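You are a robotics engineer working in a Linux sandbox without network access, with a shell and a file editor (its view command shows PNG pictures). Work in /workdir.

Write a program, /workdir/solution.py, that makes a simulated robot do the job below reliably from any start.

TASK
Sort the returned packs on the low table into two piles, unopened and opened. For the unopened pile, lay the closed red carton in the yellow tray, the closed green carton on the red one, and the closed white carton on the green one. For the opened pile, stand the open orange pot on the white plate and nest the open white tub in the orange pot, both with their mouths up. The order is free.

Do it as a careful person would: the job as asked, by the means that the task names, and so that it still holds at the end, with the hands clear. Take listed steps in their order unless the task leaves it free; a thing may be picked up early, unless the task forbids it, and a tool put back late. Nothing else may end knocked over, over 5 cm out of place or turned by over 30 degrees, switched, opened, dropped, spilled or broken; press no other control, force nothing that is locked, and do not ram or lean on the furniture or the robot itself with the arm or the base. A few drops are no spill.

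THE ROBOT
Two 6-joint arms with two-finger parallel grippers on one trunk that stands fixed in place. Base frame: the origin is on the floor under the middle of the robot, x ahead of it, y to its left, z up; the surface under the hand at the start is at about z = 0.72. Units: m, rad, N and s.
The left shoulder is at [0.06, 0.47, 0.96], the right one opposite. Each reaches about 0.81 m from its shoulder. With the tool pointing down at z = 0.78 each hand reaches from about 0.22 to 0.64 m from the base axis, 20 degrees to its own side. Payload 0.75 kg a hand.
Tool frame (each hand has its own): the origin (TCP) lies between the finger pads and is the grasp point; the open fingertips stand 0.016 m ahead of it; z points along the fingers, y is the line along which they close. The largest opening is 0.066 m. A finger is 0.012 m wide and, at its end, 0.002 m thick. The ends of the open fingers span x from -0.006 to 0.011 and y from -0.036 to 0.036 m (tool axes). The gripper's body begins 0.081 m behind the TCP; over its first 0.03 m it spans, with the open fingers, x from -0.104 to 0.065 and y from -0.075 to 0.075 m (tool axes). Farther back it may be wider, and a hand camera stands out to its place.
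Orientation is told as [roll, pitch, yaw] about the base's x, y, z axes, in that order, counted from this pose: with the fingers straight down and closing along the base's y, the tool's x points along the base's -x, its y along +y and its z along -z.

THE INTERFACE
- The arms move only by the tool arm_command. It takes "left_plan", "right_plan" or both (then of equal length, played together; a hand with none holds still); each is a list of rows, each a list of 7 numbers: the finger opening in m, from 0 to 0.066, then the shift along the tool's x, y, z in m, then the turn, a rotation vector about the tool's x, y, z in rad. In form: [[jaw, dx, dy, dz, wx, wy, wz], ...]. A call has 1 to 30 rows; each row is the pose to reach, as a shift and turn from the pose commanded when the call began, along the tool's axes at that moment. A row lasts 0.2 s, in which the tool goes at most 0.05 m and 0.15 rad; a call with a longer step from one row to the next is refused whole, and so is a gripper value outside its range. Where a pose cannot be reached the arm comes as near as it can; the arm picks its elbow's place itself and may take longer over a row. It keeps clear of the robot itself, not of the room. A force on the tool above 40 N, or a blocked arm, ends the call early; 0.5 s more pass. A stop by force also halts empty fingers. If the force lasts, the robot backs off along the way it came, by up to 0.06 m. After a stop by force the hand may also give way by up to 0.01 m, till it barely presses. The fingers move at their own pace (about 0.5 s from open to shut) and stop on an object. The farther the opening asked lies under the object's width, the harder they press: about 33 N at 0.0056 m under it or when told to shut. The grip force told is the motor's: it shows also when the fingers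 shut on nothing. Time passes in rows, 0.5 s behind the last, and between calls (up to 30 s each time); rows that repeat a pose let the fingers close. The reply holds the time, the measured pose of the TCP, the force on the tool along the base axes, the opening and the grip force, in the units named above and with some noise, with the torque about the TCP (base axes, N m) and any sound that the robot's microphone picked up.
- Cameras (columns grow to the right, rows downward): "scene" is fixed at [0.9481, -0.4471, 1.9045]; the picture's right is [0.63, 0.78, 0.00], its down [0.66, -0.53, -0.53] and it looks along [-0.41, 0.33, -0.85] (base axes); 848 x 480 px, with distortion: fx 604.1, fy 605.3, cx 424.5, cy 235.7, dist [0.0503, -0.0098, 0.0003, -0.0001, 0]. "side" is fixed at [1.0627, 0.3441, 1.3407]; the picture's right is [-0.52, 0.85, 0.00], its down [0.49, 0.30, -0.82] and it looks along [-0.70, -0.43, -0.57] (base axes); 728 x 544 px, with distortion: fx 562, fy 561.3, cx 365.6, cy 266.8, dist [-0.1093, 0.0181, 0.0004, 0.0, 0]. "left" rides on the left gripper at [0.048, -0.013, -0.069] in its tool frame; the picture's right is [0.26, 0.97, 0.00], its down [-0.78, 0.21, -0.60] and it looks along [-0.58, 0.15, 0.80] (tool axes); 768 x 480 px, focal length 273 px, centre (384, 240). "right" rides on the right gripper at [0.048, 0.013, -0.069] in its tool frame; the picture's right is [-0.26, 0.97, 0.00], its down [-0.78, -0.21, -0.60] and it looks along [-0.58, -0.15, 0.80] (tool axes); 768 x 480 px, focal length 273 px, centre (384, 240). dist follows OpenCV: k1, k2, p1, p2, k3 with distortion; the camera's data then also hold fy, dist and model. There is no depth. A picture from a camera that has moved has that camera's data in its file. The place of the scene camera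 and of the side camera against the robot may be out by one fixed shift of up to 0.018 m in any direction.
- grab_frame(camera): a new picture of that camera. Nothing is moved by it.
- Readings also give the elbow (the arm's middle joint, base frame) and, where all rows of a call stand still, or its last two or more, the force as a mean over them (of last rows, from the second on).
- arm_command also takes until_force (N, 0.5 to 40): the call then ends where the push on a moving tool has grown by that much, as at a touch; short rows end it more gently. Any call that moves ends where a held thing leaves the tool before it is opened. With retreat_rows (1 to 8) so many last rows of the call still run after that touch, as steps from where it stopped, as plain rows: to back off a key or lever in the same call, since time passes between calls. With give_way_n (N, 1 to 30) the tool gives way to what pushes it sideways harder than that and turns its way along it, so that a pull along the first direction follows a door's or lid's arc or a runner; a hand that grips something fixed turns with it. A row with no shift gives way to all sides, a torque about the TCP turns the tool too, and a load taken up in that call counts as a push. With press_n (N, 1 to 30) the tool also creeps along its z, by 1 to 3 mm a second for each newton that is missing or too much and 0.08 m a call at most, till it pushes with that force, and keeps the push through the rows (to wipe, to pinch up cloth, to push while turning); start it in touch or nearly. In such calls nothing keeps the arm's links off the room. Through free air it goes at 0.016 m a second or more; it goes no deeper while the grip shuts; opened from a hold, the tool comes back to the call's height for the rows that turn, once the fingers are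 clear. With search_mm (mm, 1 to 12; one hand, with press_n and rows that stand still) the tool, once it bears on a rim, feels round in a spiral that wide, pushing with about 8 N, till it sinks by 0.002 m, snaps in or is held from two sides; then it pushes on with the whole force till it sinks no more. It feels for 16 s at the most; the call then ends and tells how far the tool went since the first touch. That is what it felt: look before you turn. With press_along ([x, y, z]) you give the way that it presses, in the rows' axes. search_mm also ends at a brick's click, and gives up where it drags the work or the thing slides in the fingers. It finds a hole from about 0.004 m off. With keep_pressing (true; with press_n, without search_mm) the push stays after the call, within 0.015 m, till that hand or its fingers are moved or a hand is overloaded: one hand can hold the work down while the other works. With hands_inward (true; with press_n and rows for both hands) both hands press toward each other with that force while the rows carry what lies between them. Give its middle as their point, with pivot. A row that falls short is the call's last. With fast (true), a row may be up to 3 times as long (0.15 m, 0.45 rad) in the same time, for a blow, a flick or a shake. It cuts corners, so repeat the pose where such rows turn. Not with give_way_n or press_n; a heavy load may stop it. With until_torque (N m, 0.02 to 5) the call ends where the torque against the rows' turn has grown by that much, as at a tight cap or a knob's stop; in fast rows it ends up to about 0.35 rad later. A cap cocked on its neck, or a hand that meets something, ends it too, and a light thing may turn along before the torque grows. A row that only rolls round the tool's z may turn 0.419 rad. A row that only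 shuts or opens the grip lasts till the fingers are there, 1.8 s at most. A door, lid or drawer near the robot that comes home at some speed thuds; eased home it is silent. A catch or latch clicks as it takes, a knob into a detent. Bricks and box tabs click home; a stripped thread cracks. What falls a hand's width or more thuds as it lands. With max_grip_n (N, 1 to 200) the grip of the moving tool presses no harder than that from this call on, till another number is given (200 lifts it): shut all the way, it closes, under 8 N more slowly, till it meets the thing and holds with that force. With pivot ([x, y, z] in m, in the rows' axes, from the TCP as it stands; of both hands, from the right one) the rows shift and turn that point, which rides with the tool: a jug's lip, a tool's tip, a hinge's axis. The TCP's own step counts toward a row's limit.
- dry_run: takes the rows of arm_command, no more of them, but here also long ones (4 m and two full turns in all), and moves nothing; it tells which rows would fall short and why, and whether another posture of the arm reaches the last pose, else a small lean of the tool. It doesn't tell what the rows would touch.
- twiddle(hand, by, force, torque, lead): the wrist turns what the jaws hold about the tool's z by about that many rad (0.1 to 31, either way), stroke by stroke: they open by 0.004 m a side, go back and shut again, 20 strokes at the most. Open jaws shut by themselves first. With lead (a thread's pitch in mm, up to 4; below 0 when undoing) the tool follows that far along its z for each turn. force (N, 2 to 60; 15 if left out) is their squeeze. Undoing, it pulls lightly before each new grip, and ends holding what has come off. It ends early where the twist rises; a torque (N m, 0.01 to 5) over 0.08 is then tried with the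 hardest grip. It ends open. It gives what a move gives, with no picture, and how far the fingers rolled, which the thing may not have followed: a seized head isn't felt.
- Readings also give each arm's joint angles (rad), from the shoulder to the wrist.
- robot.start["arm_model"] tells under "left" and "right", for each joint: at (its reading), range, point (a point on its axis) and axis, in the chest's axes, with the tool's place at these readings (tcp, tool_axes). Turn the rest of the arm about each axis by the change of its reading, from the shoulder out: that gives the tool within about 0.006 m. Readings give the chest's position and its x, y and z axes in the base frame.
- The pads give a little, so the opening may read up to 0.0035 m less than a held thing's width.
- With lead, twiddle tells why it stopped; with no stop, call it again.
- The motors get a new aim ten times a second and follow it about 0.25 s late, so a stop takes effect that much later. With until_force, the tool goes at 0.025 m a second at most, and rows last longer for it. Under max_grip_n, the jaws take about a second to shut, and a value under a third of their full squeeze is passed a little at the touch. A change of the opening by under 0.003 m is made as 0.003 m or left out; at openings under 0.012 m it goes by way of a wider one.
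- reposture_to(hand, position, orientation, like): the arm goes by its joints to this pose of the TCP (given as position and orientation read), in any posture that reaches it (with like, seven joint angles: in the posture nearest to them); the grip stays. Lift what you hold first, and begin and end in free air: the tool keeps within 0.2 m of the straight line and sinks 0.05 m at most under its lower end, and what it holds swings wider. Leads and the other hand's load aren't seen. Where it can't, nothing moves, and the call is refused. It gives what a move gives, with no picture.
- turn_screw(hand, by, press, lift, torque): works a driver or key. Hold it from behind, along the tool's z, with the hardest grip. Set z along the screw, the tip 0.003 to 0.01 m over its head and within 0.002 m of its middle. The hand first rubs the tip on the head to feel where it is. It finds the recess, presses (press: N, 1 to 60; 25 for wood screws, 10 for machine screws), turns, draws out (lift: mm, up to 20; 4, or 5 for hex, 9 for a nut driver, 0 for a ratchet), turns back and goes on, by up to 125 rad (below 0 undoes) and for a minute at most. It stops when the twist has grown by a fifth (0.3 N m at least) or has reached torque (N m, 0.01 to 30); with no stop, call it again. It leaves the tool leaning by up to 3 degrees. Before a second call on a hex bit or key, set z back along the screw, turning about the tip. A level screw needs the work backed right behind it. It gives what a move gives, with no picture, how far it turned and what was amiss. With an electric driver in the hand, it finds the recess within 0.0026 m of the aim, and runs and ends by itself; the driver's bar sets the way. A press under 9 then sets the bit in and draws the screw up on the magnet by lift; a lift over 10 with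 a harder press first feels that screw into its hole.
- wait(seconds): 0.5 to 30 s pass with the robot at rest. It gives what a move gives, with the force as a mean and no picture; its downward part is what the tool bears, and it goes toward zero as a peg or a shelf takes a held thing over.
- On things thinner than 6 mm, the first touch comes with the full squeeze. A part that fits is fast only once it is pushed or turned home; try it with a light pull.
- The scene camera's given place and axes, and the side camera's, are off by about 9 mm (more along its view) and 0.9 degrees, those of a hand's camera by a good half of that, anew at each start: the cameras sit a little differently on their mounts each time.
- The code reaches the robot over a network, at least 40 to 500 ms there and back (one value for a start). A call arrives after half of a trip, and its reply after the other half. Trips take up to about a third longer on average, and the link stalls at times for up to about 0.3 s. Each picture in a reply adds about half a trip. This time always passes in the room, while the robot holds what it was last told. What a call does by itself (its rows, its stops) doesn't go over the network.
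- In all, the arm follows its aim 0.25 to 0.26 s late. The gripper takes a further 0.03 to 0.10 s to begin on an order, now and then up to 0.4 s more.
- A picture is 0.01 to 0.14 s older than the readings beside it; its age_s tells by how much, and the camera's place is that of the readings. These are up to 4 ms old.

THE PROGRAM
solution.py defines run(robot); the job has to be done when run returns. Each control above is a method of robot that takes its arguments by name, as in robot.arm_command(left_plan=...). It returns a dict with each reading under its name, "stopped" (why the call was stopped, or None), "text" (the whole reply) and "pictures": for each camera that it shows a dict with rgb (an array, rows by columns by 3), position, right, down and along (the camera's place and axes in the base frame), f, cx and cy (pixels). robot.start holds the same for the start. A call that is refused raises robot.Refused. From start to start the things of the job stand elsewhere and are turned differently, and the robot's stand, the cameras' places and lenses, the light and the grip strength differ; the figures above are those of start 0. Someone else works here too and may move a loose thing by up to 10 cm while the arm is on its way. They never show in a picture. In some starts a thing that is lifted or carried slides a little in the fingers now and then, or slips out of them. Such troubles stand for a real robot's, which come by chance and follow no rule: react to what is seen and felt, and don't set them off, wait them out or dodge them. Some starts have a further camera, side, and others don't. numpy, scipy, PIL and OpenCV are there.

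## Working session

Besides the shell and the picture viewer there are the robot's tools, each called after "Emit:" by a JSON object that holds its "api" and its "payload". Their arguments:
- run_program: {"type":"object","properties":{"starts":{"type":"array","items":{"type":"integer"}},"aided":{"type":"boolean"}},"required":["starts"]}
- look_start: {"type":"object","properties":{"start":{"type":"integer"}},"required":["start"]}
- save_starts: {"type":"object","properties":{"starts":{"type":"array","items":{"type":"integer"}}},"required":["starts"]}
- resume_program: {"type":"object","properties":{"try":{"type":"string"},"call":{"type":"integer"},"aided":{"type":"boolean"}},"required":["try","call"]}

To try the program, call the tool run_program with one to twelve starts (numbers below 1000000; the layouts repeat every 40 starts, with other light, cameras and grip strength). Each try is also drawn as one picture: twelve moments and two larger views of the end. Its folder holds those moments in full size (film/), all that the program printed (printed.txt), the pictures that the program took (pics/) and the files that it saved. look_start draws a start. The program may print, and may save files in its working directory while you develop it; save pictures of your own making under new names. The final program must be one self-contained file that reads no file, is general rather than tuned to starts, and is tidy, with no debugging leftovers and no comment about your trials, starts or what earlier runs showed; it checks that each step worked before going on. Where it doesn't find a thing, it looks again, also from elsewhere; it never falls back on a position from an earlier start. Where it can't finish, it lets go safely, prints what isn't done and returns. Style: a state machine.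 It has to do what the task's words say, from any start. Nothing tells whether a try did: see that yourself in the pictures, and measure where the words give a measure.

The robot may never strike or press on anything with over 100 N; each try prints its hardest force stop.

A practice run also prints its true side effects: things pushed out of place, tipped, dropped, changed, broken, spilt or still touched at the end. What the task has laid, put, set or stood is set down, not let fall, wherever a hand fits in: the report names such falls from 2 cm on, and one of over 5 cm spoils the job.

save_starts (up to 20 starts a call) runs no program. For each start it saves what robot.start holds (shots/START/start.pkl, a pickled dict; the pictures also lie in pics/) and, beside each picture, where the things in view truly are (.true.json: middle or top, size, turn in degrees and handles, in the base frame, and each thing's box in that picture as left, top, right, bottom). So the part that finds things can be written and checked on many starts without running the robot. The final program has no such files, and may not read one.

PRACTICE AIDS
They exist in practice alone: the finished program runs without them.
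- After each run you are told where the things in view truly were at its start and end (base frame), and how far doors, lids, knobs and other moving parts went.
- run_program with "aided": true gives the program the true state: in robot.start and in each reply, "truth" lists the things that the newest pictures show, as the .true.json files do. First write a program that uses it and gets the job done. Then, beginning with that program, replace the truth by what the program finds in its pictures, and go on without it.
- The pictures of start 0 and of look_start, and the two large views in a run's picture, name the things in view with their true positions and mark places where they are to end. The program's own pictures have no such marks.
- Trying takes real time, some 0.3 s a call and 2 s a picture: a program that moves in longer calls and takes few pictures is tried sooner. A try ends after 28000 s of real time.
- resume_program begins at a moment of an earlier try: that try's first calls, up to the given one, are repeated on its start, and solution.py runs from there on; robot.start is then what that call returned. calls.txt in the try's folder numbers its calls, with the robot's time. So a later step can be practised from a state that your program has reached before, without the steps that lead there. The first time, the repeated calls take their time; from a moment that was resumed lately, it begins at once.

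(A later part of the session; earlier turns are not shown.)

```bash
cd /workdir; cat > dev/common.py <<'E'
import json,pickle,glob,os,sys
import numpy as np
NAMES={'staples box':'red','panel pins box':'green','bandage box':'white','screw pot':'pot','screw tub':'tub','side plate':'plate','tees tray':'tray','screw gun':'gun','battery pack':'bat'}
def load(s):
    st=pickle.load(open(f'/workdir/shots/{s}/start.pkl','rb'))
    th={}
    for f in glob.glob(f'/workdir/shots/{s}/pics/*.true.json'):
        for t in json.load(open(f))['things']:
            n=NAMES.get(t['name'],t['name'])
            if 'top' in t and n in th: continue
            th[n]=dict(t,xy=np.array(t.get('centre',t.get('top'))[:2]))
    return st,th
E
cat > dev/summ.py <<'E'
from common import *
sizes={}
for s in range(40):
    st,th=load(s)
    for k,t in th.items():
        if 'size' in t and 'centre' in t: sizes.setdefault(k,set()).add((tuple(t['size']),tuple(t['foot_top_z'])))
    print(s,len(st['pictures']),' '.join(f"{k}({th[k]['xy'][0]:.2f},{th[k]['xy'][1]:+.2f}"+(f",{th[k]['yaw']:.0f})" if k in('red','green','white','tray','gun') else ')') for k in ['red','green','white','tray','pot','tub','plate','gun'] if k in th))
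for k,v in sizes.items(): print(k,v)
E
cd dev; python3 summ.py
cat > mont.py <<'E'
from common import *
import cv2
cam=sys.argv[1]; ss=eval(sys.argv[2]); 
ims=[]
for s in ss:
    st,th=load(s)
    im=cv2.resize(st['pictures'][cam]['rgb'][:,:,::-1],(480,300),interpolation=cv2.INTER_AREA).copy()
    cv2.putText(im,str(s),(5,20),0,0.7,(0,255,255),2); ims.append(im)
rows=[np.hstack(ims[i:i+4]) for i in range(0,len(ims),4)]
cv2.imwrite(sys.argv[3],np.vstack(rows))
E
python3 mont.py scene "range(0,20)" /tmp/m1.jpg; python3 mont.py scene "range(20,40)" /tmp/m2.jpg
```

```text
0 4 red(0.33,+0.16,-148) green(0.44,-0.05,154) white(0.50,+0.11,-112) tray(0.67,+0.13,-172) pot(0.32,-0.10) tub(0.46,-0.20) plate(0.67,-0.16) gun(0.35,+0.30,95)
1 4 red(0.30,+0.17,122) green(0.31,+0.02,79) white(0.44,+0.16,-14) tray(0.63,+0.11,-64) pot(0.35,-0.11) tub(0.32,-0.25) plate(0.58,-0.13) gun(0.30,+0.35,95)
2 4 red(0.50,-0.19,-13) green(0.61,+0.06,-46) white(0.50,+0.01,-72) tray(0.35,-0.20,-4) pot(0.50,+0.12) tub(0.53,+0.24) plate(0.28,+0.18) gun(0.60,-0.35,-85)
3 4 red(0.30,+0.16,-108) green(0.34,+0.03,83) white(0.51,+0.20,106) tray(0.67,+0.11,-163) pot(0.42,-0.11) tub(0.35,-0.25) plate(0.68,-0.20) gun(0.35,+0.35,95)
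4 4 red(0.33,+0.17,45) green(0.36,+0.00,-35) white(0.42,+0.17,-85) tray(0.67,+0.10,12) pot(0.45,-0.15) tub(0.32,-0.10) plate(0.66,-0.16) gun(0.35,+0.35,95)
5 4 red(0.34,+0.14,-48) green(0.31,-0.01,-37) white(0.46,+0.01,-57) tray(0.60,+0.02,4) pot(0.31,-0.13) tub(0.44,-0.21) plate(0.64,-0.26) gun(0.35,+0.30,95)
6 4 red(0.35,+0.10,-27) green(0.34,-0.00,147) white(0.43,+0.04,-88) tray(0.56,+0.06,175) pot(0.36,-0.13) tub(0.30,-0.27) plate(0.56,-0.22) gun(0.30,+0.30,95)
7 4 red(0.38,+0.17,-104) green(0.43,+0.05,-102) white(0.50,+0.24,-62) tray(0.68,+0.12,-121) pot(0.33,-0.02) tub(0.41,-0.20) plate(0.62,-0.13) gun(0.35,+0.40,95)
8 4 red(0.32,+0.13,96) green(0.33,+0.01,-7) white(0.43,+0.09,-84) tray(0.67,+0.19,-118) pot(0.36,-0.09) tub(0.34,-0.23) plate(0.63,-0.13) gun(0.35,+0.35,95)
9 4 red(0.35,+0.24,166) green(0.41,+0.08,-142) white(0.41,+0.16,-169) tray(0.61,+0.10,91) pot(0.32,-0.06) tub(0.31,-0.21) plate(0.61,-0.14) gun(0.35,+0.40,95)
10 4 red(0.32,-0.05,-117) green(0.43,-0.11,-9) white(0.55,+0.04,-176) tray(0.67,-0.11,-82) pot(0.40,-0.23) tub(0.34,-0.35) plate(0.58,-0.34) gun(0.35,+0.20,95)
11 4 red(0.40,+0.24,156) green(0.34,+0.04,79) white(0.54,+0.24,149) tray(0.65,+0.09,-83) pot(0.47,-0.07) tub(0.32,-0.09) plate(0.65,-0.13) gun(0.35,+0.40,95)
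12 4 red(0.32,+0.24,-15) green(0.40,+0.07,109) white(0.47,+0.06,80) tray(0.66,+0.19,11) pot(0.41,-0.06) tub(0.42,-0.20) plate(0.61,-0.15) gun(0.35,+0.40,95)
13 4 red(0.29,+0.18,129) green(0.30,-0.01,-125) white(0.42,+0.05,-93) tray(0.58,+0.05,-81) pot(0.35,-0.12) tub(0.31,-0.24) plate(0.56,-0.20) gun(0.30,+0.35,95)
14 4 red(0.34,+0.17,-131) green(0.37,+0.07,-14) white(0.44,+0.24,108) tray(0.62,+0.15,47) pot(0.34,-0.06) tub(0.46,-0.20) plate(0.64,-0.12) gun(0.30,+0.40,95)
15 4 red(0.38,+0.07,89) green(0.39,-0.03,-171) white(0.56,+0.17,-113) tray(0.62,+0.03,-82) pot(0.35,-0.14) tub(0.32,-0.29) plate(0.66,-0.18) gun(0.35,+0.30,95)
16 4 red(0.36,+0.13,-168) green(0.33,-0.05,-174) white(0.49,+0.13,-136) tray(0.66,+0.13,84) pot(0.44,-0.02) tub(0.31,-0.25) plate(0.63,-0.13) gun(0.35,+0.35,95)
17 4 red(0.63,-0.16,122) green(0.57,+0.14,148) white(0.53,-0.01,-15) tray(0.34,-0.07,-166) pot(0.53,+0.26) tub(0.66,+0.30) plate(0.31,+0.22) gun(0.65,-0.30,-85)
18 4 red(0.40,+0.22,79) green(0.43,+0.01,-7) white(0.45,+0.11,92) tray(0.59,+0.18,163) pot(0.41,-0.09) tub(0.32,-0.26) plate(0.59,-0.19) gun(0.30,+0.35,95)
19 4 red(0.34,+0.21,-7) green(0.38,+0.10,87) white(0.49,+0.24,81) tray(0.69,+0.14,-155) pot(0.33,-0.04) tub(0.45,-0.21) plate(0.66,-0.15) gun(0.35,+0.40,95)
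20 4 red(0.61,-0.15,19) green(0.49,-0.08,-23) white(0.47,-0.18,-94) tray(0.32,-0.15,157) pot(0.48,+0.11) tub(0.61,+0.24) plate(0.27,+0.18) gun(0.60,-0.35,-85)
21 4 red(0.25,+0.02,-87) green(0.41,-0.07,96) white(0.41,+0.05,89) tray(0.61,+0.10,164) pot(0.31,-0.13) tub(0.31,-0.29) plate(0.60,-0.21) gun(0.30,+0.30,95)
22 4 red(0.44,+0.17,115) green(0.30,+0.01,56) white(0.53,+0.20,68) tray(0.63,+0.07,92) pot(0.46,-0.03) tub(0.32,-0.13) plate(0.65,-0.18) gun(0.35,+0.35,95)
23 4 red(0.46,+0.16,48) green(0.31,+0.09,84) white(0.45,+0.02,-108) tray(0.66,+0.16,44) pot(0.37,-0.13) tub(0.35,-0.29) plate(0.62,-0.17) gun(0.35,+0.30,95)
24 4 red(0.34,+0.17,4) green(0.36,+0.09,106) white(0.43,+0.21,105) tray(0.63,+0.11,-88) pot(0.33,-0.06) tub(0.37,-0.19) plate(0.59,-0.13) gun(0.30,+0.40,95)
25 4 red(0.31,+0.20,-18) green(0.46,+0.00,-161) white(0.47,+0.22,83) tray(0.65,+0.12,178) pot(0.33,-0.11) tub(0.33,-0.26) plate(0.62,-0.17) gun(0.30,+0.35,95)
26 4 red(0.32,+0.27,159) green(0.35,+0.15,49) white(0.48,+0.23,-114) tray(0.60,+0.13,-180) pot(0.38,-0.04) tub(0.32,-0.16) plate(0.62,-0.12) gun(0.35,+0.40,95)
27 4 red(0.28,+0.02,121) green(0.40,-0.04,95) white(0.43,+0.12,-112) tray(0.61,+0.06,81) pot(0.36,-0.17) tub(0.41,-0.30) plate(0.62,-0.25) gun(0.30,+0.30,95)
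28 4 red(0.34,+0.20,-118) green(0.32,+0.03,60) white(0.48,+0.10,171) tray(0.63,+0.06,171) pot(0.33,-0.09) tub(0.46,-0.23) plate(0.65,-0.22) gun(0.35,+0.35,95)
29 4 red(0.40,+0.18,7) green(0.39,+0.09,122) white(0.47,+0.07,-83) tray(0.68,+0.13,-51) pot(0.41,-0.13) tub(0.30,-0.28) plate(0.66,-0.20) gun(0.35,+0.30,95)
30 4 red(0.34,+0.10,137) green(0.31,-0.06,134) white(0.47,+0.06,94) tray(0.65,+0.09,98) pot(0.44,-0.12) tub(0.37,-0.30) plate(0.65,-0.21) gun(0.35,+0.30,95)
31 4 red(0.38,+0.17,116) green(0.29,+0.01,72) white(0.42,+0.06,-48) tray(0.56,+0.10,-1) pot(0.34,-0.12) tub(0.30,-0.25) plate(0.52,-0.14) gun(0.30,+0.35,95)
32 4 red(0.44,+0.17,6) green(0.33,+0.10,54) white(0.45,+0.04,91) tray(0.65,+0.10,-161) pot(0.39,-0.14) tub(0.36,-0.29) plate(0.67,-0.22) gun(0.35,+0.30,95)
33 4 red(0.31,+0.21,41) green(0.34,+0.09,23) white(0.53,+0.27,153) tray(0.60,+0.11,-90) pot(0.41,-0.07) tub(0.38,-0.21) plate(0.63,-0.10) gun(0.30,+0.40,95)
34 4 red(0.40,+0.21,176) green(0.32,+0.02,-166) white(0.48,+0.04,-11) tray(0.67,+0.12,-13) pot(0.44,-0.06) tub(0.40,-0.18) plate(0.63,-0.12) gun(0.35,+0.40,95)
35 4 red(0.40,+0.15,38) green(0.29,+0.07,77) white(0.46,+0.03,-160) tray(0.64,+0.12,-3) pot(0.40,-0.10) tub(0.32,-0.24) plate(0.63,-0.16) gun(0.35,+0.35,95)
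36 4 red(0.34,+0.14,-92) green(0.41,+0.07,-101) white(0.43,+0.19,-91) tray(0.62,+0.19,96) pot(0.41,-0.05) tub(0.34,-0.20) plate(0.64,-0.14) gun(0.35,+0.40,95)
37 4 red(0.39,+0.21,-177) green(0.48,+0.12,-43) white(0.54,+0.27,96) tray(0.67,+0.19,-178) pot(0.41,-0.05) tub(0.33,-0.19) plate(0.64,-0.15) gun(0.35,+0.40,95)
38 4 red(0.57,-0.35,-142) green(0.69,-0.21,-147) white(0.60,-0.24,95) tray(0.32,-0.28,165) pot(0.53,-0.12) tub(0.62,+0.10) plate(0.31,-0.03) gun(0.65,-0.50,-85)
39 4 red(0.40,+0.18,-106) green(0.35,+0.07,-21) white(0.48,+0.20,104) tray(0.67,+0.14,-134) pot(0.37,-0.05) tub(0.34,-0.21) plate(0.64,-0.14) gun(0.35,+0.40,95)
red {((0.09, 0.045, 0.03), (0.72, 0.75))}
green {((0.07, 0.05, 0.04), (0.72, 0.76))}
white {((0.08, 0.04, 0.06), (0.72, 0.78))}
pot {((0.1, 0.098, 0.06), (0.72, 0.78))}
plate {((0.2, 0.197, 0.02), (0.72, 0.74))}
tub {((0.088, 0.086, 0.07), (0.72, 0.79))}
gun {((0.25, 0.068, 0.198), (0.778, 0.976))}
bat {((0.116, 0.076, 0.057), (0.72, 0.777))}
tray {((0.14, 0.2, 0.045), (0.72, 0.765))}
```

View /tmp/m1.jpg

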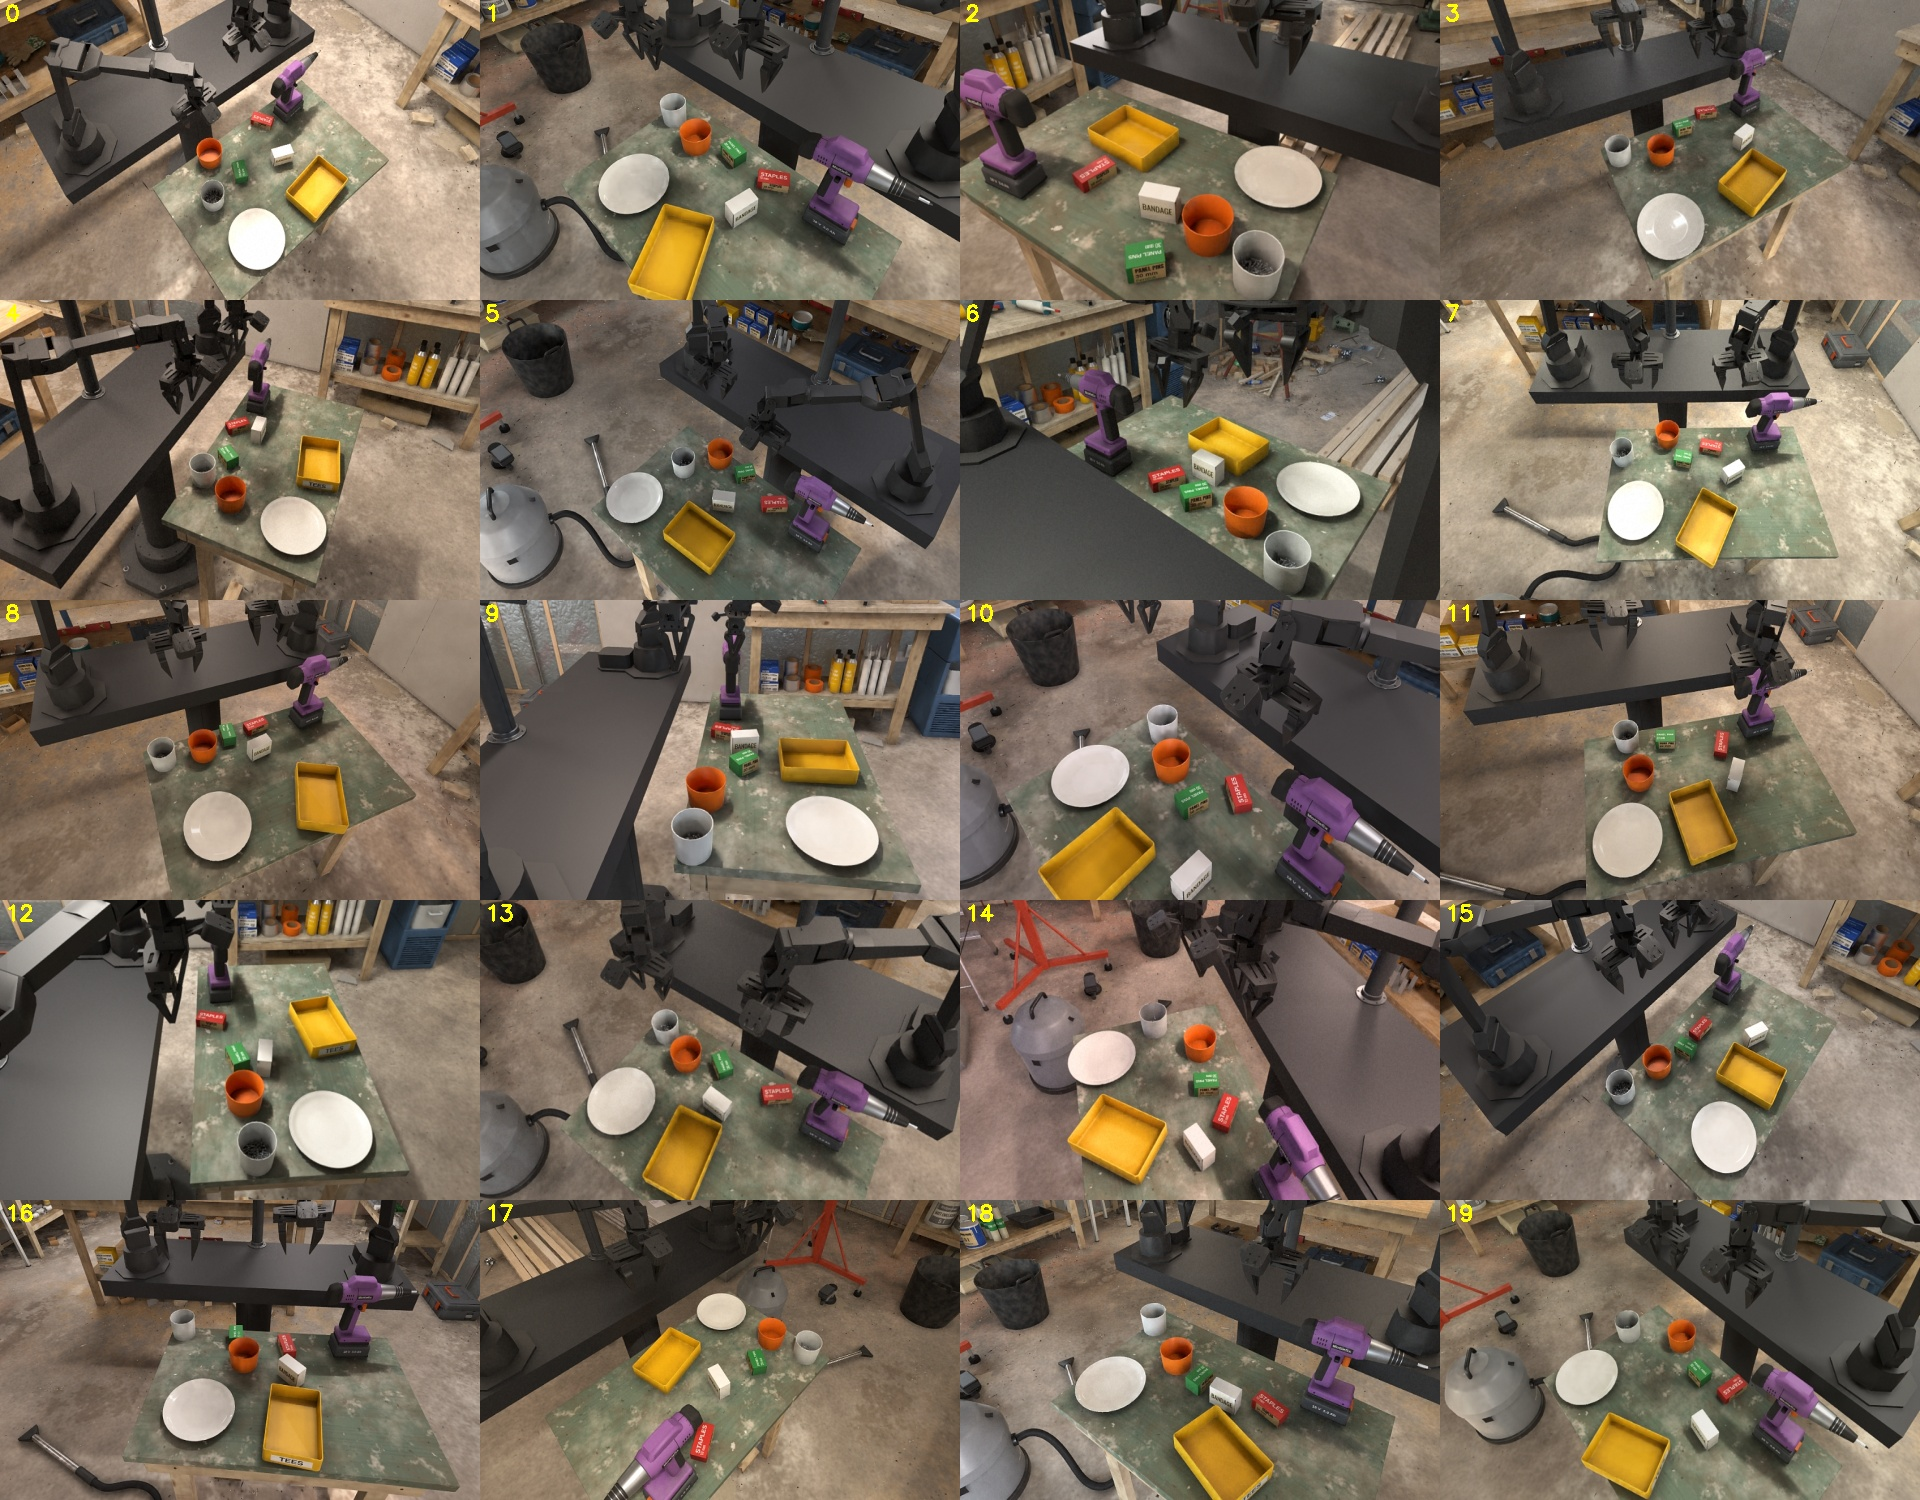

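View /tmp/m2.jpg

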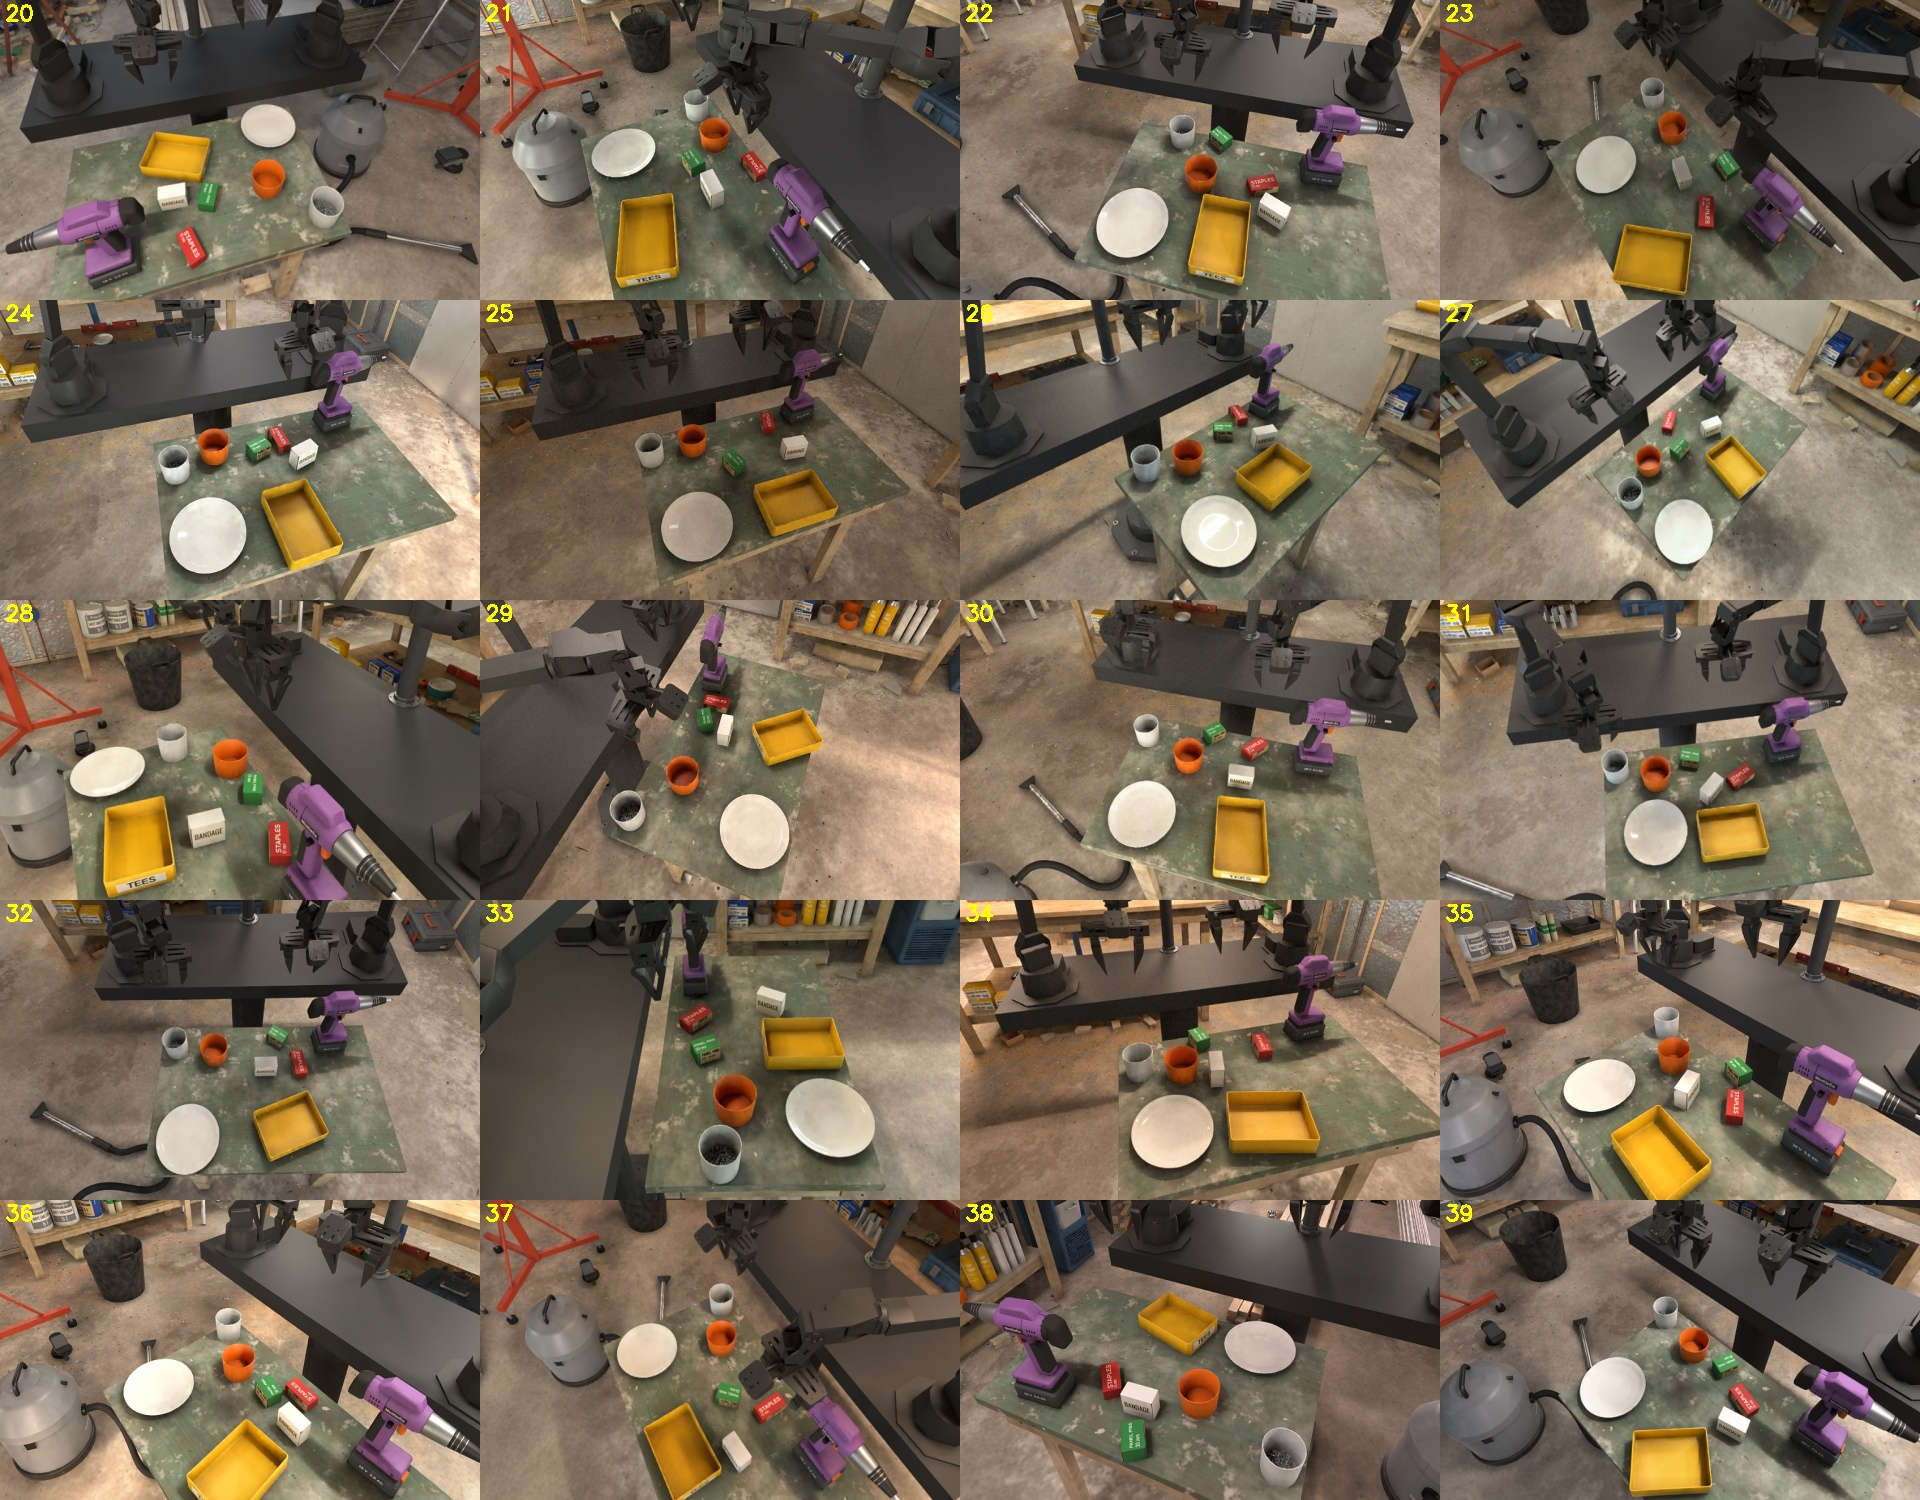

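```bash
cd /workdir
cat > solution.py <<'E'
import numpy as np, pickle, time
from scipy.spatial.transform import Rotation as Rot
R0=np.diag([-1.,1,-1])
def pose(r,h): return np.array(r[h+'_position']), Rot.from_euler('xyz',r[h+'_orientation']).as_matrix()@R0
def run(robot):
    log=[]
    cmd={h:pose(robot.start,h) for h in('left','right')}
    def show(tag,r,h):
        p,R=pose(r,h)
        print(tag,'t',r['clock'],'err',np.round((p-cmd[h][0])*1000,1),np.round(np.degrees(Rot.from_matrix(R@cmd[h][1].T).as_rotvec()),1),'F',r[h+'_ft_force'],'gap',r[h+'_finger_gap'],r[h+'_finger_force'],r['stopped'],list(r['pictures']))
    def go(h,p,R,jaw,step=0.03,hold=0,**kw):
        p0,Ra=cmd[h]; d=Ra.T@(np.array(p)-p0); w=Rot.from_matrix(Ra.T@R).as_rotvec()
        n=int(max(1,np.ceil(np.linalg.norm(d)/step),np.ceil(np.linalg.norm(w)/0.12)))
        rows=[[jaw,*(d*min(1,k/n)),*(w*min(1,k/n))] for k in range(1,n+1+hold)]
        r=robot.arm_command(**{h+'_plan':[[float(x) for x in q] for q in rows]},**kw)
        cmd[h]=(np.array(p),R); show('go',r,h); return r
    def snap(c):
        r=robot.grab_frame(camera=c); log.append(r)
        print('   ',c,[(t['name'],t['centre'],t['yaw'],t['tilt']) for t in r['truth'] if t['name'] in('screw tub','screw pot','panel pins box') and 'centre' in t] if isinstance(r['truth'],list) else r['truth'])
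        return r
    def ori(yaw,tilt=0): return Rot.from_euler('yz',[-tilt,yaw],degrees=True).as_matrix()@R0
    h='right'
    r=go(h,[0.443,-0.054,0.90],ori(-26),0.066); print(r['text']); print(r.keys())
    r=snap(h); print(r['text']); print(r.keys())
    go(h,[0.443,-0.054,0.90],ori(-26),0.0); snap(h)
    go(h,[0.443,-0.054,0.90],ori(-26),0.03); snap(h)
    r=robot.dry_run(right_plan=[[0.066,-0.3,0,0,0,0,0]]); print(r)
    r=robot.dry_run(right_plan=[[0.066,0,0,0,0,0,0]]); print(r)
    go(h,[0.443,-0.054,0.80],ori(-26),0.066); snap(h)
    go(h,[0.443,-0.054,0.752],ori(-26),0.066,step=0.015); snap(h); snap('side')
    go(h,[0.443,-0.054,0.752],ori(-26),0.0,hold=3,max_grip_n=12); snap(h)
    go(h,[0.443,-0.054,0.85],ori(-26),0.0); snap(h); snap('side')
    go(h,[0.443,-0.054,0.77],ori(-26),0.0)
    for z in (0.765,0.76,0.755,0.75,0.745,0.74,0.735): go(h,[0.443,-0.054,z],ori(-26),0.0)
    go(h,[0.443,-0.054,0.75],ori(-26),0.0)
    go(h,[0.443,-0.054,0.75],ori(-26),0.066)
    go(h,[0.443,-0.054,0.86],ori(-26),0.066)
    go(h,[0.46,-0.195-0.042,0.86],ori(0,25),0.04); snap(h)
    go(h,[0.46,-0.195-0.042,0.82],ori(0,25),0.04); snap(h)
    go(h,[0.46,-0.195-0.042,0.792],ori(0,25),0.04,step=0.01); snap(h)
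    go(h,[0.46,-0.195-0.042,0.792],ori(0,25),0.0,hold=3,max_grip_n=200); snap(h)
    go(h,[0.46,-0.195-0.042,0.88],ori(0,25),0.0,step=0.015); snap(h); snap('side'); snap('scene')
    go(h,[0.46,-0.195-0.042,0.82],ori(0,25),0.0,step=0.015)
    r=go(h,[0.46,-0.195-0.042,0.77],ori(0,25),0.0,step=0.003,until_force=5); print(r['text'])
    snap(h)
    go(h,[0.46,-0.195-0.042,0.77],ori(0,25),0.03)
    go(h,[0.46,-0.195-0.042,0.86],ori(0,25),0.03)
    go(h,[0.30,-0.105,0.86],ori(0,0),0.066); snap(h)
    pickle.dump(log,open('log.pkl','wb'))
E
```

```text
(no output)
```

Emit:
{"api": "run_program", "payload": {"starts": [0], "aided": true}}

```text
start 0: the program ran to its end; ended at 41 s after 48 calls; force stops 0; side effects: none; picture: runs/003_start0/film.png
truly, at the start (base frame, m): staples box middle [0.325, 0.162, 0.735], turned -148.0 degrees; tees tray top [0.674, 0.131, 0.723], turned -172.0 degrees; panel pins box middle [0.443, -0.054, 0.74], turned 154.0 degrees; bandage box middle [0.499, 0.114, 0.75], turned -112.0 degrees; screw pot middle [0.316, -0.105, 0.75], turned 170.0 degrees; side plate top [0.666, -0.156, 0.726], turned 14.0 degrees; screw tub middle [0.46, -0.195, 0.755], turned -34.0 degrees; screw pot top [0.316, -0.105, 0.724], turned 170.0 degrees; screw gun middle [0.349, 0.3, 0.877], turned 95.0 degrees; screw gun direction switch middle [0.357, 0.281, 0.894], slid to 0.0 (shut 0.0, open 0.012); screw gun trigger middle [0.349, 0.3, 0.883], slid to -0.0 (shut 0.0, open 0.006); screw gun chuck middle [0.337, 0.437, 0.93], turned to 0.0 degrees (shut 0.0, open 360.0); battery pack middle [0.35, 0.29, 0.749], turned 95.0 degrees; side plate middle [0.666, -0.156, 0.73], turned 14.0 degrees
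truly, at the end (base frame, m): staples box middle [0.325, 0.162, 0.735], turned -148.0 degrees; tees tray top [0.674, 0.131, 0.723], turned -172.0 degrees; panel pins box middle [0.519, -0.085, 0.74], turned 155.0 degrees; bandage box middle [0.499, 0.114, 0.75], turned -112.0 degrees; screw pot middle [0.316, -0.105, 0.75], turned 170.0 degrees; side plate top [0.666, -0.156, 0.726], turned 14.0 degrees; screw tub middle [0.469, -0.194, 0.755], turned -42.0 degrees; screw pot top [0.316, -0.105, 0.724], turned 170.0 degrees; screw gun middle [0.349, 0.3, 0.877], turned 95.0 degrees; screw gun direction switch middle [0.357, 0.281, 0.894], slid to 0.0 (shut 0.0, open 0.012); screw gun trigger middle [0.349, 0.3, 0.883], slid to -0.0 (shut 0.0, open 0.006); screw gun chuck middle [0.337, 0.437, 0.93], turned to 0.0 degrees (shut 0.0, open 360.0); battery pack middle [0.35, 0.29, 0.749], turned 95.0 degrees; side plate middle [0.666, -0.156, 0.73], turned 14.0 degrees
truly, parts that move: screw gun direction switch slides from 0 (shut) to 12 (open) mm: 0 at the start, 0 to 0 on the way, 0 at the end; screw gun trigger slides from 0 (shut) to 6 (open) mm: -0 at the start, -0 to -0 on the way, -0 at the end; screw gun chuck turns from 0 (shut) to 360 (open) degrees: 0 at the start, 0 to 0 on the way, 0 at the end
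w tub', [0.463, -0.193, 0.755], -38.0, 0)]
go t 32.0 err [ -3.7  -0.7 -14.9] [-0.8  1.6  0.1] F [-0.7, 0.4, -10.4] gap 0.0037 32.8 None []
    right [('panel pins box', [0.519, -0.085, 0.74], 155.0, 0), ('screw pot', [0.316, -0.105, 0.75], 170.0, 0), ('screw tub', [0.458, -0.2, 0.819], -40.0, 5)]
    side [('panel pins box', [0.519, -0.085, 0.74], 155.0, 0), ('screw pot', [0.316, -0.105, 0.75], 170.0, 0), ('screw tub', [0.458, -0.2, 0.819], -40.0, 5)]
    scene [('panel pins box', [0.519, -0.085, 0.74], 155.0, 0), ('screw pot', [0.316, -0.105, 0.75], 170.0, 0), ('screw tub', [0.458, -0.2, 0.819], -40.0, 5)]
go t 33.9 err [2.5 3.1 5.7] [ 0.5 -0.2 -0.1] F [1.7, 1.8, 4.2] gap 0.0037 33.1 None []
go t 36.8 err [ 3.8  3.2 29.8] [ 0.7 -0.8 -0.2] F [1.2, -0.5, -1.8] gap 0.0037 33.0 stopped in row 12 (right hand): the force on the tool changed by as much as was asked; the commanded pose now lies on the row's line, as far along as the tool got []
clock: 36.8
left_position: [0.2725, 0.0982, 1.0762]
left_orientation: [0.01, 0.007, -0.002]
left_ft_force: [-0.4, -0.2, 0.0]
left_ft_torque: [0.04, -0.05, -0.02]
left_finger_gap: 0.066
left_finger_force: 0.1
left_joint angles: [1.051, 0.257, 0.0, 1.178, 0.002, 1.721, 1.049]
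left_elbow: [0.126, 0.3541, 1.2353]
right_position: [0.4638, -0.2338, 0.7998]
right_orientation: [0.014, -0.45, -0.01]
right_ft_force: [1.2, -0.5, -1.8]
right_ft_torque: [0.41, -0.13, 0.21]
right_finger_gap: 0.0037
right_finger_force: 33.0
right_joint angles: [0.637, 0.475, 0.0, 1.918, -0.62, 0.449, 1.166]
right_elbow: [0.213, -0.3571, 1.2001]
right joints allow a turn about the tool's z of: [1.92, -4.189]
chest position: [0.0001, -0.0, 0.9601]
chest axes: [[1.0, 0.0, 0.0], [0.0, 1.0, 0.0], [0.0, 0.0, 1.0]]
stopped in row 12 (right hand): the force on the tool changed by as much as was asked; the commanded pose now lies on the row's line, as far along as the tool got
    right [('panel pins box', [0.519, -0.085, 0.74], 155.0, 0), ('screw pot', [0.316, -0.105, 0.75], 170.0, 0), ('screw tub', [0.468, -0.194, 0.757], -41.0, 3)]
go t 37.8 err [ 2.6  3.1 29.3] [ 0.6 -0.6 -0.2] F [2.7, 3.0, -0.1] gap 0.0297 0.1 None []
go t 39.0 err [-0.4  1.  19.1] [-0.1  0.4 -0.3] F [-1.1, -0.7, -8.0] gap 0.0297 0.0 None []
go t 41.0 err [ 3.2  0.3 33. ] [ 0.7 -1.6  0.2] F [-8.0, -12.5, -2.0] gap 0.0658 0.1 None []
    right [('panel pins box', [0.519, -0.085, 0.74], 155.0, 0), ('screw pot', [0.316, -0.105, 0.75], 170.0, 0), ('screw tub', [0.469, -0.194, 0.755], -42.0, 0)]
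```

```bash
cd /workdir/runs/003_start0; ls . pics film; cut -c1-330 printed.txt | grep -v "^left_\|^chest\|^right_" | head -70
```

```text
.:
calls.txt
film
film.png
log.pkl
pics
printed.txt
solution.py

film:
00_0s.png
01_6s.png
02_6s.png
03_13s.png
04_18s.png
05_24s.png
06_24s.png
07_30s.png
08_32s.png
09_38s.png
10_38s.png
11_41s.png

pics:
000_left.json
000_left.png
000_right.json
000_right.png
000_scene.json
000_scene.png
000_side.json
000_side.png
002_right.json
002_right.png
004_right.json
004_right.png
006_right.json
006_right.png
011_right.json
011_right.png
013_right.json
013_right.png
014_side.json
014_side.png
017_right.json
017_right.png
019_right.json
019_right.png
020_side.json
020_side.png
035_right.json
035_right.png
037_right.json
037_right.png
039_right.json
039_right.png
042_right.json
042_right.png
044_right.json
044_right.png
045_side.json
045_side.png
046_scene.json
046_scene.png
049_right.json
049_right.png
054_right.json
054_right.png
go t 1.8 err [-2.8  0.   4.3] [ 0.1 -0.3  0.7] F [-17.9, -19.5, -3.2] gap 0.066 0.0 None []
clock: 1.8
right joints allow a turn about the tool's z of: [1.745, -4.189]
dict_keys(['stopped', 'text', 'clock', 'left_position', 'left_orientation', 'left_ft_force', 'left_ft_torque', 'left_finger_gap', 'left_finger_force', 'left_joint angles', 'left_elbow', 'right_position', 'right_orientation', 'right_ft_force', 'right_ft_torque', 'right_finger_gap', 'right_finger_force', 'right_joint angles', 'rig
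    right [('panel pins box', [0.443, -0.054, 0.74], 154.0, 0), ('screw pot', [0.316, -0.105, 0.75], 170.0, 0), ('screw tub', [0.46, -0.195, 0.755], -34.0, 0)]
taken
dict_keys(['stopped', 'text', 'taken', 'truth', 'pictures'])
go t 3.1 err [-1.3  0.5  4. ] [ 0.2 -0.3  0.3] F [-4.5, -3.9, 0.9] gap 0.0 26.0 None []
    right [('panel pins box', [0.443, -0.054, 0.74], 154.0, 0), ('screw pot', [0.316, -0.105, 0.75], 170.0, 0), ('screw tub', [0.46, -0.195, 0.755], -34.0, 0)]
go t 4.2 err [-1.2  0.4  3.8] [ 0.2 -0.3  0.2] F [-5.6, -4.7, 1.8] gap 0.0299 0.0 None []
    right [('panel pins box', [0.443, -0.054, 0.74], 154.0, 0), ('screw pot', [0.316, -0.105, 0.75], 170.0, 0), ('screw tub', [0.46, -0.195, 0.755], -34.0, 0)]
{'stopped': None, 'text': 'right hand would fall short: row 1 (row 1: the arm is stretched; short by 0.229 m and 0.0 rad; no clear posture reaches the last pose from here)', 'right hand would fall short': 'row 1 (row 1: the arm is stretched; short by 0.229 m and 0.0 rad; no clear posture reaches the last pose from here)', 'truth
{'stopped': None, 'text': 'every row is in reach', 'every row is in reach': '', 'truth': [{'name': 'staples box', 'centre': [0.325, 0.162, 0.735], 'size': [0.09, 0.045, 0.03], 'yaw': -148.0, 'tilt': 0, 'foot_top_z': [0.72, 0.75]}, {'name': 'tees tray', 'top': [0.674, 0.131, 0.723], 'size': [0.128, 0.188], 'yaw': -172.0}, {'name'
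go t 5.7 err [2.1 3.1 5.5] [ 0.4 -0.5  0.1] F [3.7, 3.4, 5.1] gap 0.066 0.0 None []
    right [('panel pins box', [0.482, -0.07, 0.74], 155.0, 0), ('screw pot', [0.316, -0.105, 0.75], 170.0, 0), ('screw tub', [0.46, -0.195, 0.755], -34.0, 0)]
go t 7.2 err [1.6 2.2 5.7] [ 0.2 -0.3  0.1] F [-3.4, -3.5, 4.9] gap 0.066 0.0 None []
    right [('panel pins box', [0.519, -0.085, 0.74], 155.0, 0), ('screw pot', [0.316, -0.105, 0.75], 170.0, 0), ('screw tub', [0.46, -0.195, 0.755], -34.0, 0)]
    side [('panel pins box', [0.519, -0.085, 0.74], 155.0, 0), ('screw pot', [0.316, -0.105, 0.75], 170.0, 0), ('screw tub', [0.46, -0.195, 0.755], -34.0, 0)]
go t 12.7 err [1.3 2.  2.9] [-0.1 -0.1  0.1] F [-0.1, -0.1, 3.4] gap 0.0 23.7 None []
    right [('panel pins box', [0.519, -0.085, 0.74], 155.0, 0), ('screw pot', [0.316, -0.105, 0.75], 170.0, 0), ('screw tub', [0.46, -0.195, 0.755], -34.0, 0)]
go t 14.2 err [ -3.6  -2.4 -21.4] [-1.6  1.4  0.2] F [-0.6, -0.7, -7.5] gap 0.0 23.4 None []
    right [('panel pins box', [0.519, -0.085, 0.74], 155.0, 0), ('screw pot', [0.316, -0.105, 0.75], 170.0, 0), ('screw tub', [0.46, -0.195, 0.755], -34.0, 0)]
    side [('panel pins box', [0.519, -0.085, 0.74], 155.0, 0), ('screw pot', [0.316, -0.105, 0.75], 170.0, 0), ('screw tub', [0.46, -0.195, 0.755], -34.0, 0)]
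go t 15.6 err [1.7 2.6 8.7] [ 0.2 -0.3  0.1] F [0.9, 1.2, 4.3] gap 0.0 23.8 None []
go t 16.3 err [1.5 2.5 7.6] [ 0.3 -0.4  0.1] F [4.4, 5.1, 5.0] gap 0.0 23.7 None []
go t 17.1 err [1.  1.9 6.1] [ 0.1 -0.2  0.1] F [-4.6, -4.1, 5.4] gap 0.0 23.4 None []
go t 17.9 err [1.1 1.9 6. ] [ 0.1 -0.3  0.1] F [-3.1, -2.5, 4.4] gap 0.0 24.2 None []
go t 18.6 err [0.3 0.5 3.5] [-0.3  0.1  0.1] F [-14.5, -16.1, 4.4] gap 0.0 23.7 None []
go t 19.4 err [0.4 1.2 4.4] [-0.2 -0.1  0.1] F [-9.7, -10.2, 5.2] gap 0.0 23.6 None []
go t 20.2 err [0.8 1.5 4.8] [-0.1 -0.1  0.1] F [-7.0, -8.2, 4.2] gap 0.0 23.9 None []
go t 20.9 err [0.4 1.1 4.6] [-0.2 -0.1  0.1] F [-9.7, -10.5, 5.2] gap 0.0 23.6 None []
go t 21.7 err [ -1.3  -0.8 -10.5] [-0.7  0.5  0.1] F [6.8, 7.2, -3.8] gap 0.0 24.1 None []
go t 22.9 err [ -1.4  -0.9 -10.5] [-0.7  0.5  0.1] F [9.8, 9.7, -3.8] gap 0.0658 0.0 None []
go t 24.2 err [ -3.9  -2.7 -20.9] [-1.6  1.3  0.2] F [-1.1, -0.7, -7.2] gap 0.0658 0.1 None []
go t 26.2 err [-2.2  2.6 -8.6] [-0.3  1.3 -0.5] F [12.0, 8.6, -4.8] gap 0.0419 0.1 None []
    right [('panel pins box', [0.519, -0.085, 0.74], 155.0, 0), ('screw pot', [0.316, -0.105, 0.75], 170.0, 0), ('screw tub', [0.46, -0.195, 0.755], -34.0, 0)]
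go t 27.3 err [0.4 2.8 5.6] [ 0.8 -0.2 -0. ] F [3.6, 1.9, 4.6] gap 0.0389 0.1 None []
    right [('panel pins box', [0.519, -0.085, 0.74], 155.0, 0), ('screw pot', [0.316, -0.105, 0.75], 170.0, 0), ('screw tub', [0.46, -0.195, 0.755], -34.0, 0)]
go t 28.5 err [1.5 3.9 5.6] [ 0.8 -0.3  0.1] F [1.7, 2.6, 5.5] gap 0.0389 0.2 None []
    right [('panel pins box', [0.519, -0.085, 0.74], 155.0, 0), ('screw pot', [0.316, -0.105, 0.75], 170.0, 0), ('screw tub', [0.46, -0.195, 0.755], -34.0, 0)]
go t 30.2 err [1.2 4.3 4.5] [ 1.  -0.3  0.1] F [1.3, 0.8, 6.2] gap 0.0039 33.2 None []
    right [('panel pins box', [0.519, -0.085, 0.74], 155.0, 0), ('screw pot', [0.316, -0.105, 0.75], 170.0, 0), ('screw tub', [0.463, -0.193, 0.755], -38.0, 0)]
go t 32.0 err [ -3.7  -0.7 -14.9] [-0.8  1.6  0.1] F [-0.7, 0.4, -10.4] gap 0.0037 32.8 None []
    right [('panel pins box', [0.519, -0.085, 0.74], 155.0, 0), ('screw pot', [0.316, -0.105, 0.75], 170.0, 0), ('screw tub', [0.458, -0.2, 0.819], -40.0, 5)]
    side [('panel pins box', [0.519, -0.085, 0.74], 155.0, 0), ('screw pot', [0.316, -0.105, 0.75], 170.0, 0), ('screw tub', [0.458, -0.2, 0.819], -40.0, 5)]
    scene [('panel pins box', [0.519, -0.085, 0.74], 155.0, 0), ('screw pot', [0.316, -0.105, 0.75], 170.0, 0), ('screw tub', [0.458, -0.2, 0.819], -40.0, 5)]
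go t 33.9 err [2.5 3.1 5.7] [ 0.5 -0.2 -0.1] F [1.7, 1.8, 4.2] gap 0.0037 33.1 None []
go t 36.8 err [ 3.8  3.2 29.8] [ 0.7 -0.8 -0.2] F [1.2, -0.5, -1.8] gap 0.0037 33.0 stopped in row 12 (right hand): the force on the tool changed by as much as was asked; the commanded pose now lies on the row's line, as far along as the tool got []
clock: 36.8
right joints allow a turn about the tool's z of: [1.92, -4.189]
stopped in row 12 (right hand): the force on the tool changed by as much as was asked; the commanded pose now lies on the row's line, as far along as the tool got
    right [('panel pins box', [0.519, -0.085, 0.74], 155.0, 0), ('screw pot', [0.316, -0.105, 0.75], 170.0, 0), ('screw tub', [0.468, -0.194, 0.757], -41.0, 3)]
go t 37.8 err [ 2.6  3.1 29.3] [ 0.6 -0.6 -0.2] F [2.7, 3.0, -0.1] gap 0.0297 0.1 None []
go t 39.0 err [-0.4  1.  19.1] [-0.1  0.4 -0.3] F [-1.1, -0.7, -8.0] gap 0.0297 0.0 None []
go t 41.0 err [ 3.2  0.3 33. ] [ 0.7 -1.6  0.2] F [-8.0, -12.5, -2.0] gap 0.0658 0.1 None []
    right [('panel pins box', [0.519, -0.085, 0.74], 155.0, 0), ('screw pot', [0.316, -0.105, 0.75], 170.0, 0), ('screw tub', [0.469, -0.194, 0.755], -42.0, 0)]
```

```bash
cd /workdir; cat > dev/mp.py <<'E'
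import sys,cv2,numpy as np,os
# mp.py out width cols files...
out,w,cols=sys.argv[1],int(sys.argv[2]),int(sys.argv[3]); ims=[]
h=w*5//8
for f in sys.argv[4:]:
    im=cv2.resize(cv2.imread(f),(w,h),interpolation=cv2.INTER_AREA)
    cv2.putText(im,os.path.basename(f)[:-4],(5,h-8),0,0.55,(0,255,255),2); ims.append(im)
while len(ims)%cols: ims.append(ims[0]*0)
cv2.imwrite(out,np.vstack([np.hstack(ims[i:i+cols]) for i in range(0,len(ims),cols)]))
E
python3 dev/mp.py /tmp/a.jpg 480 4 runs/003_start0/pics/*_right.png
```

```text
(no output)
```

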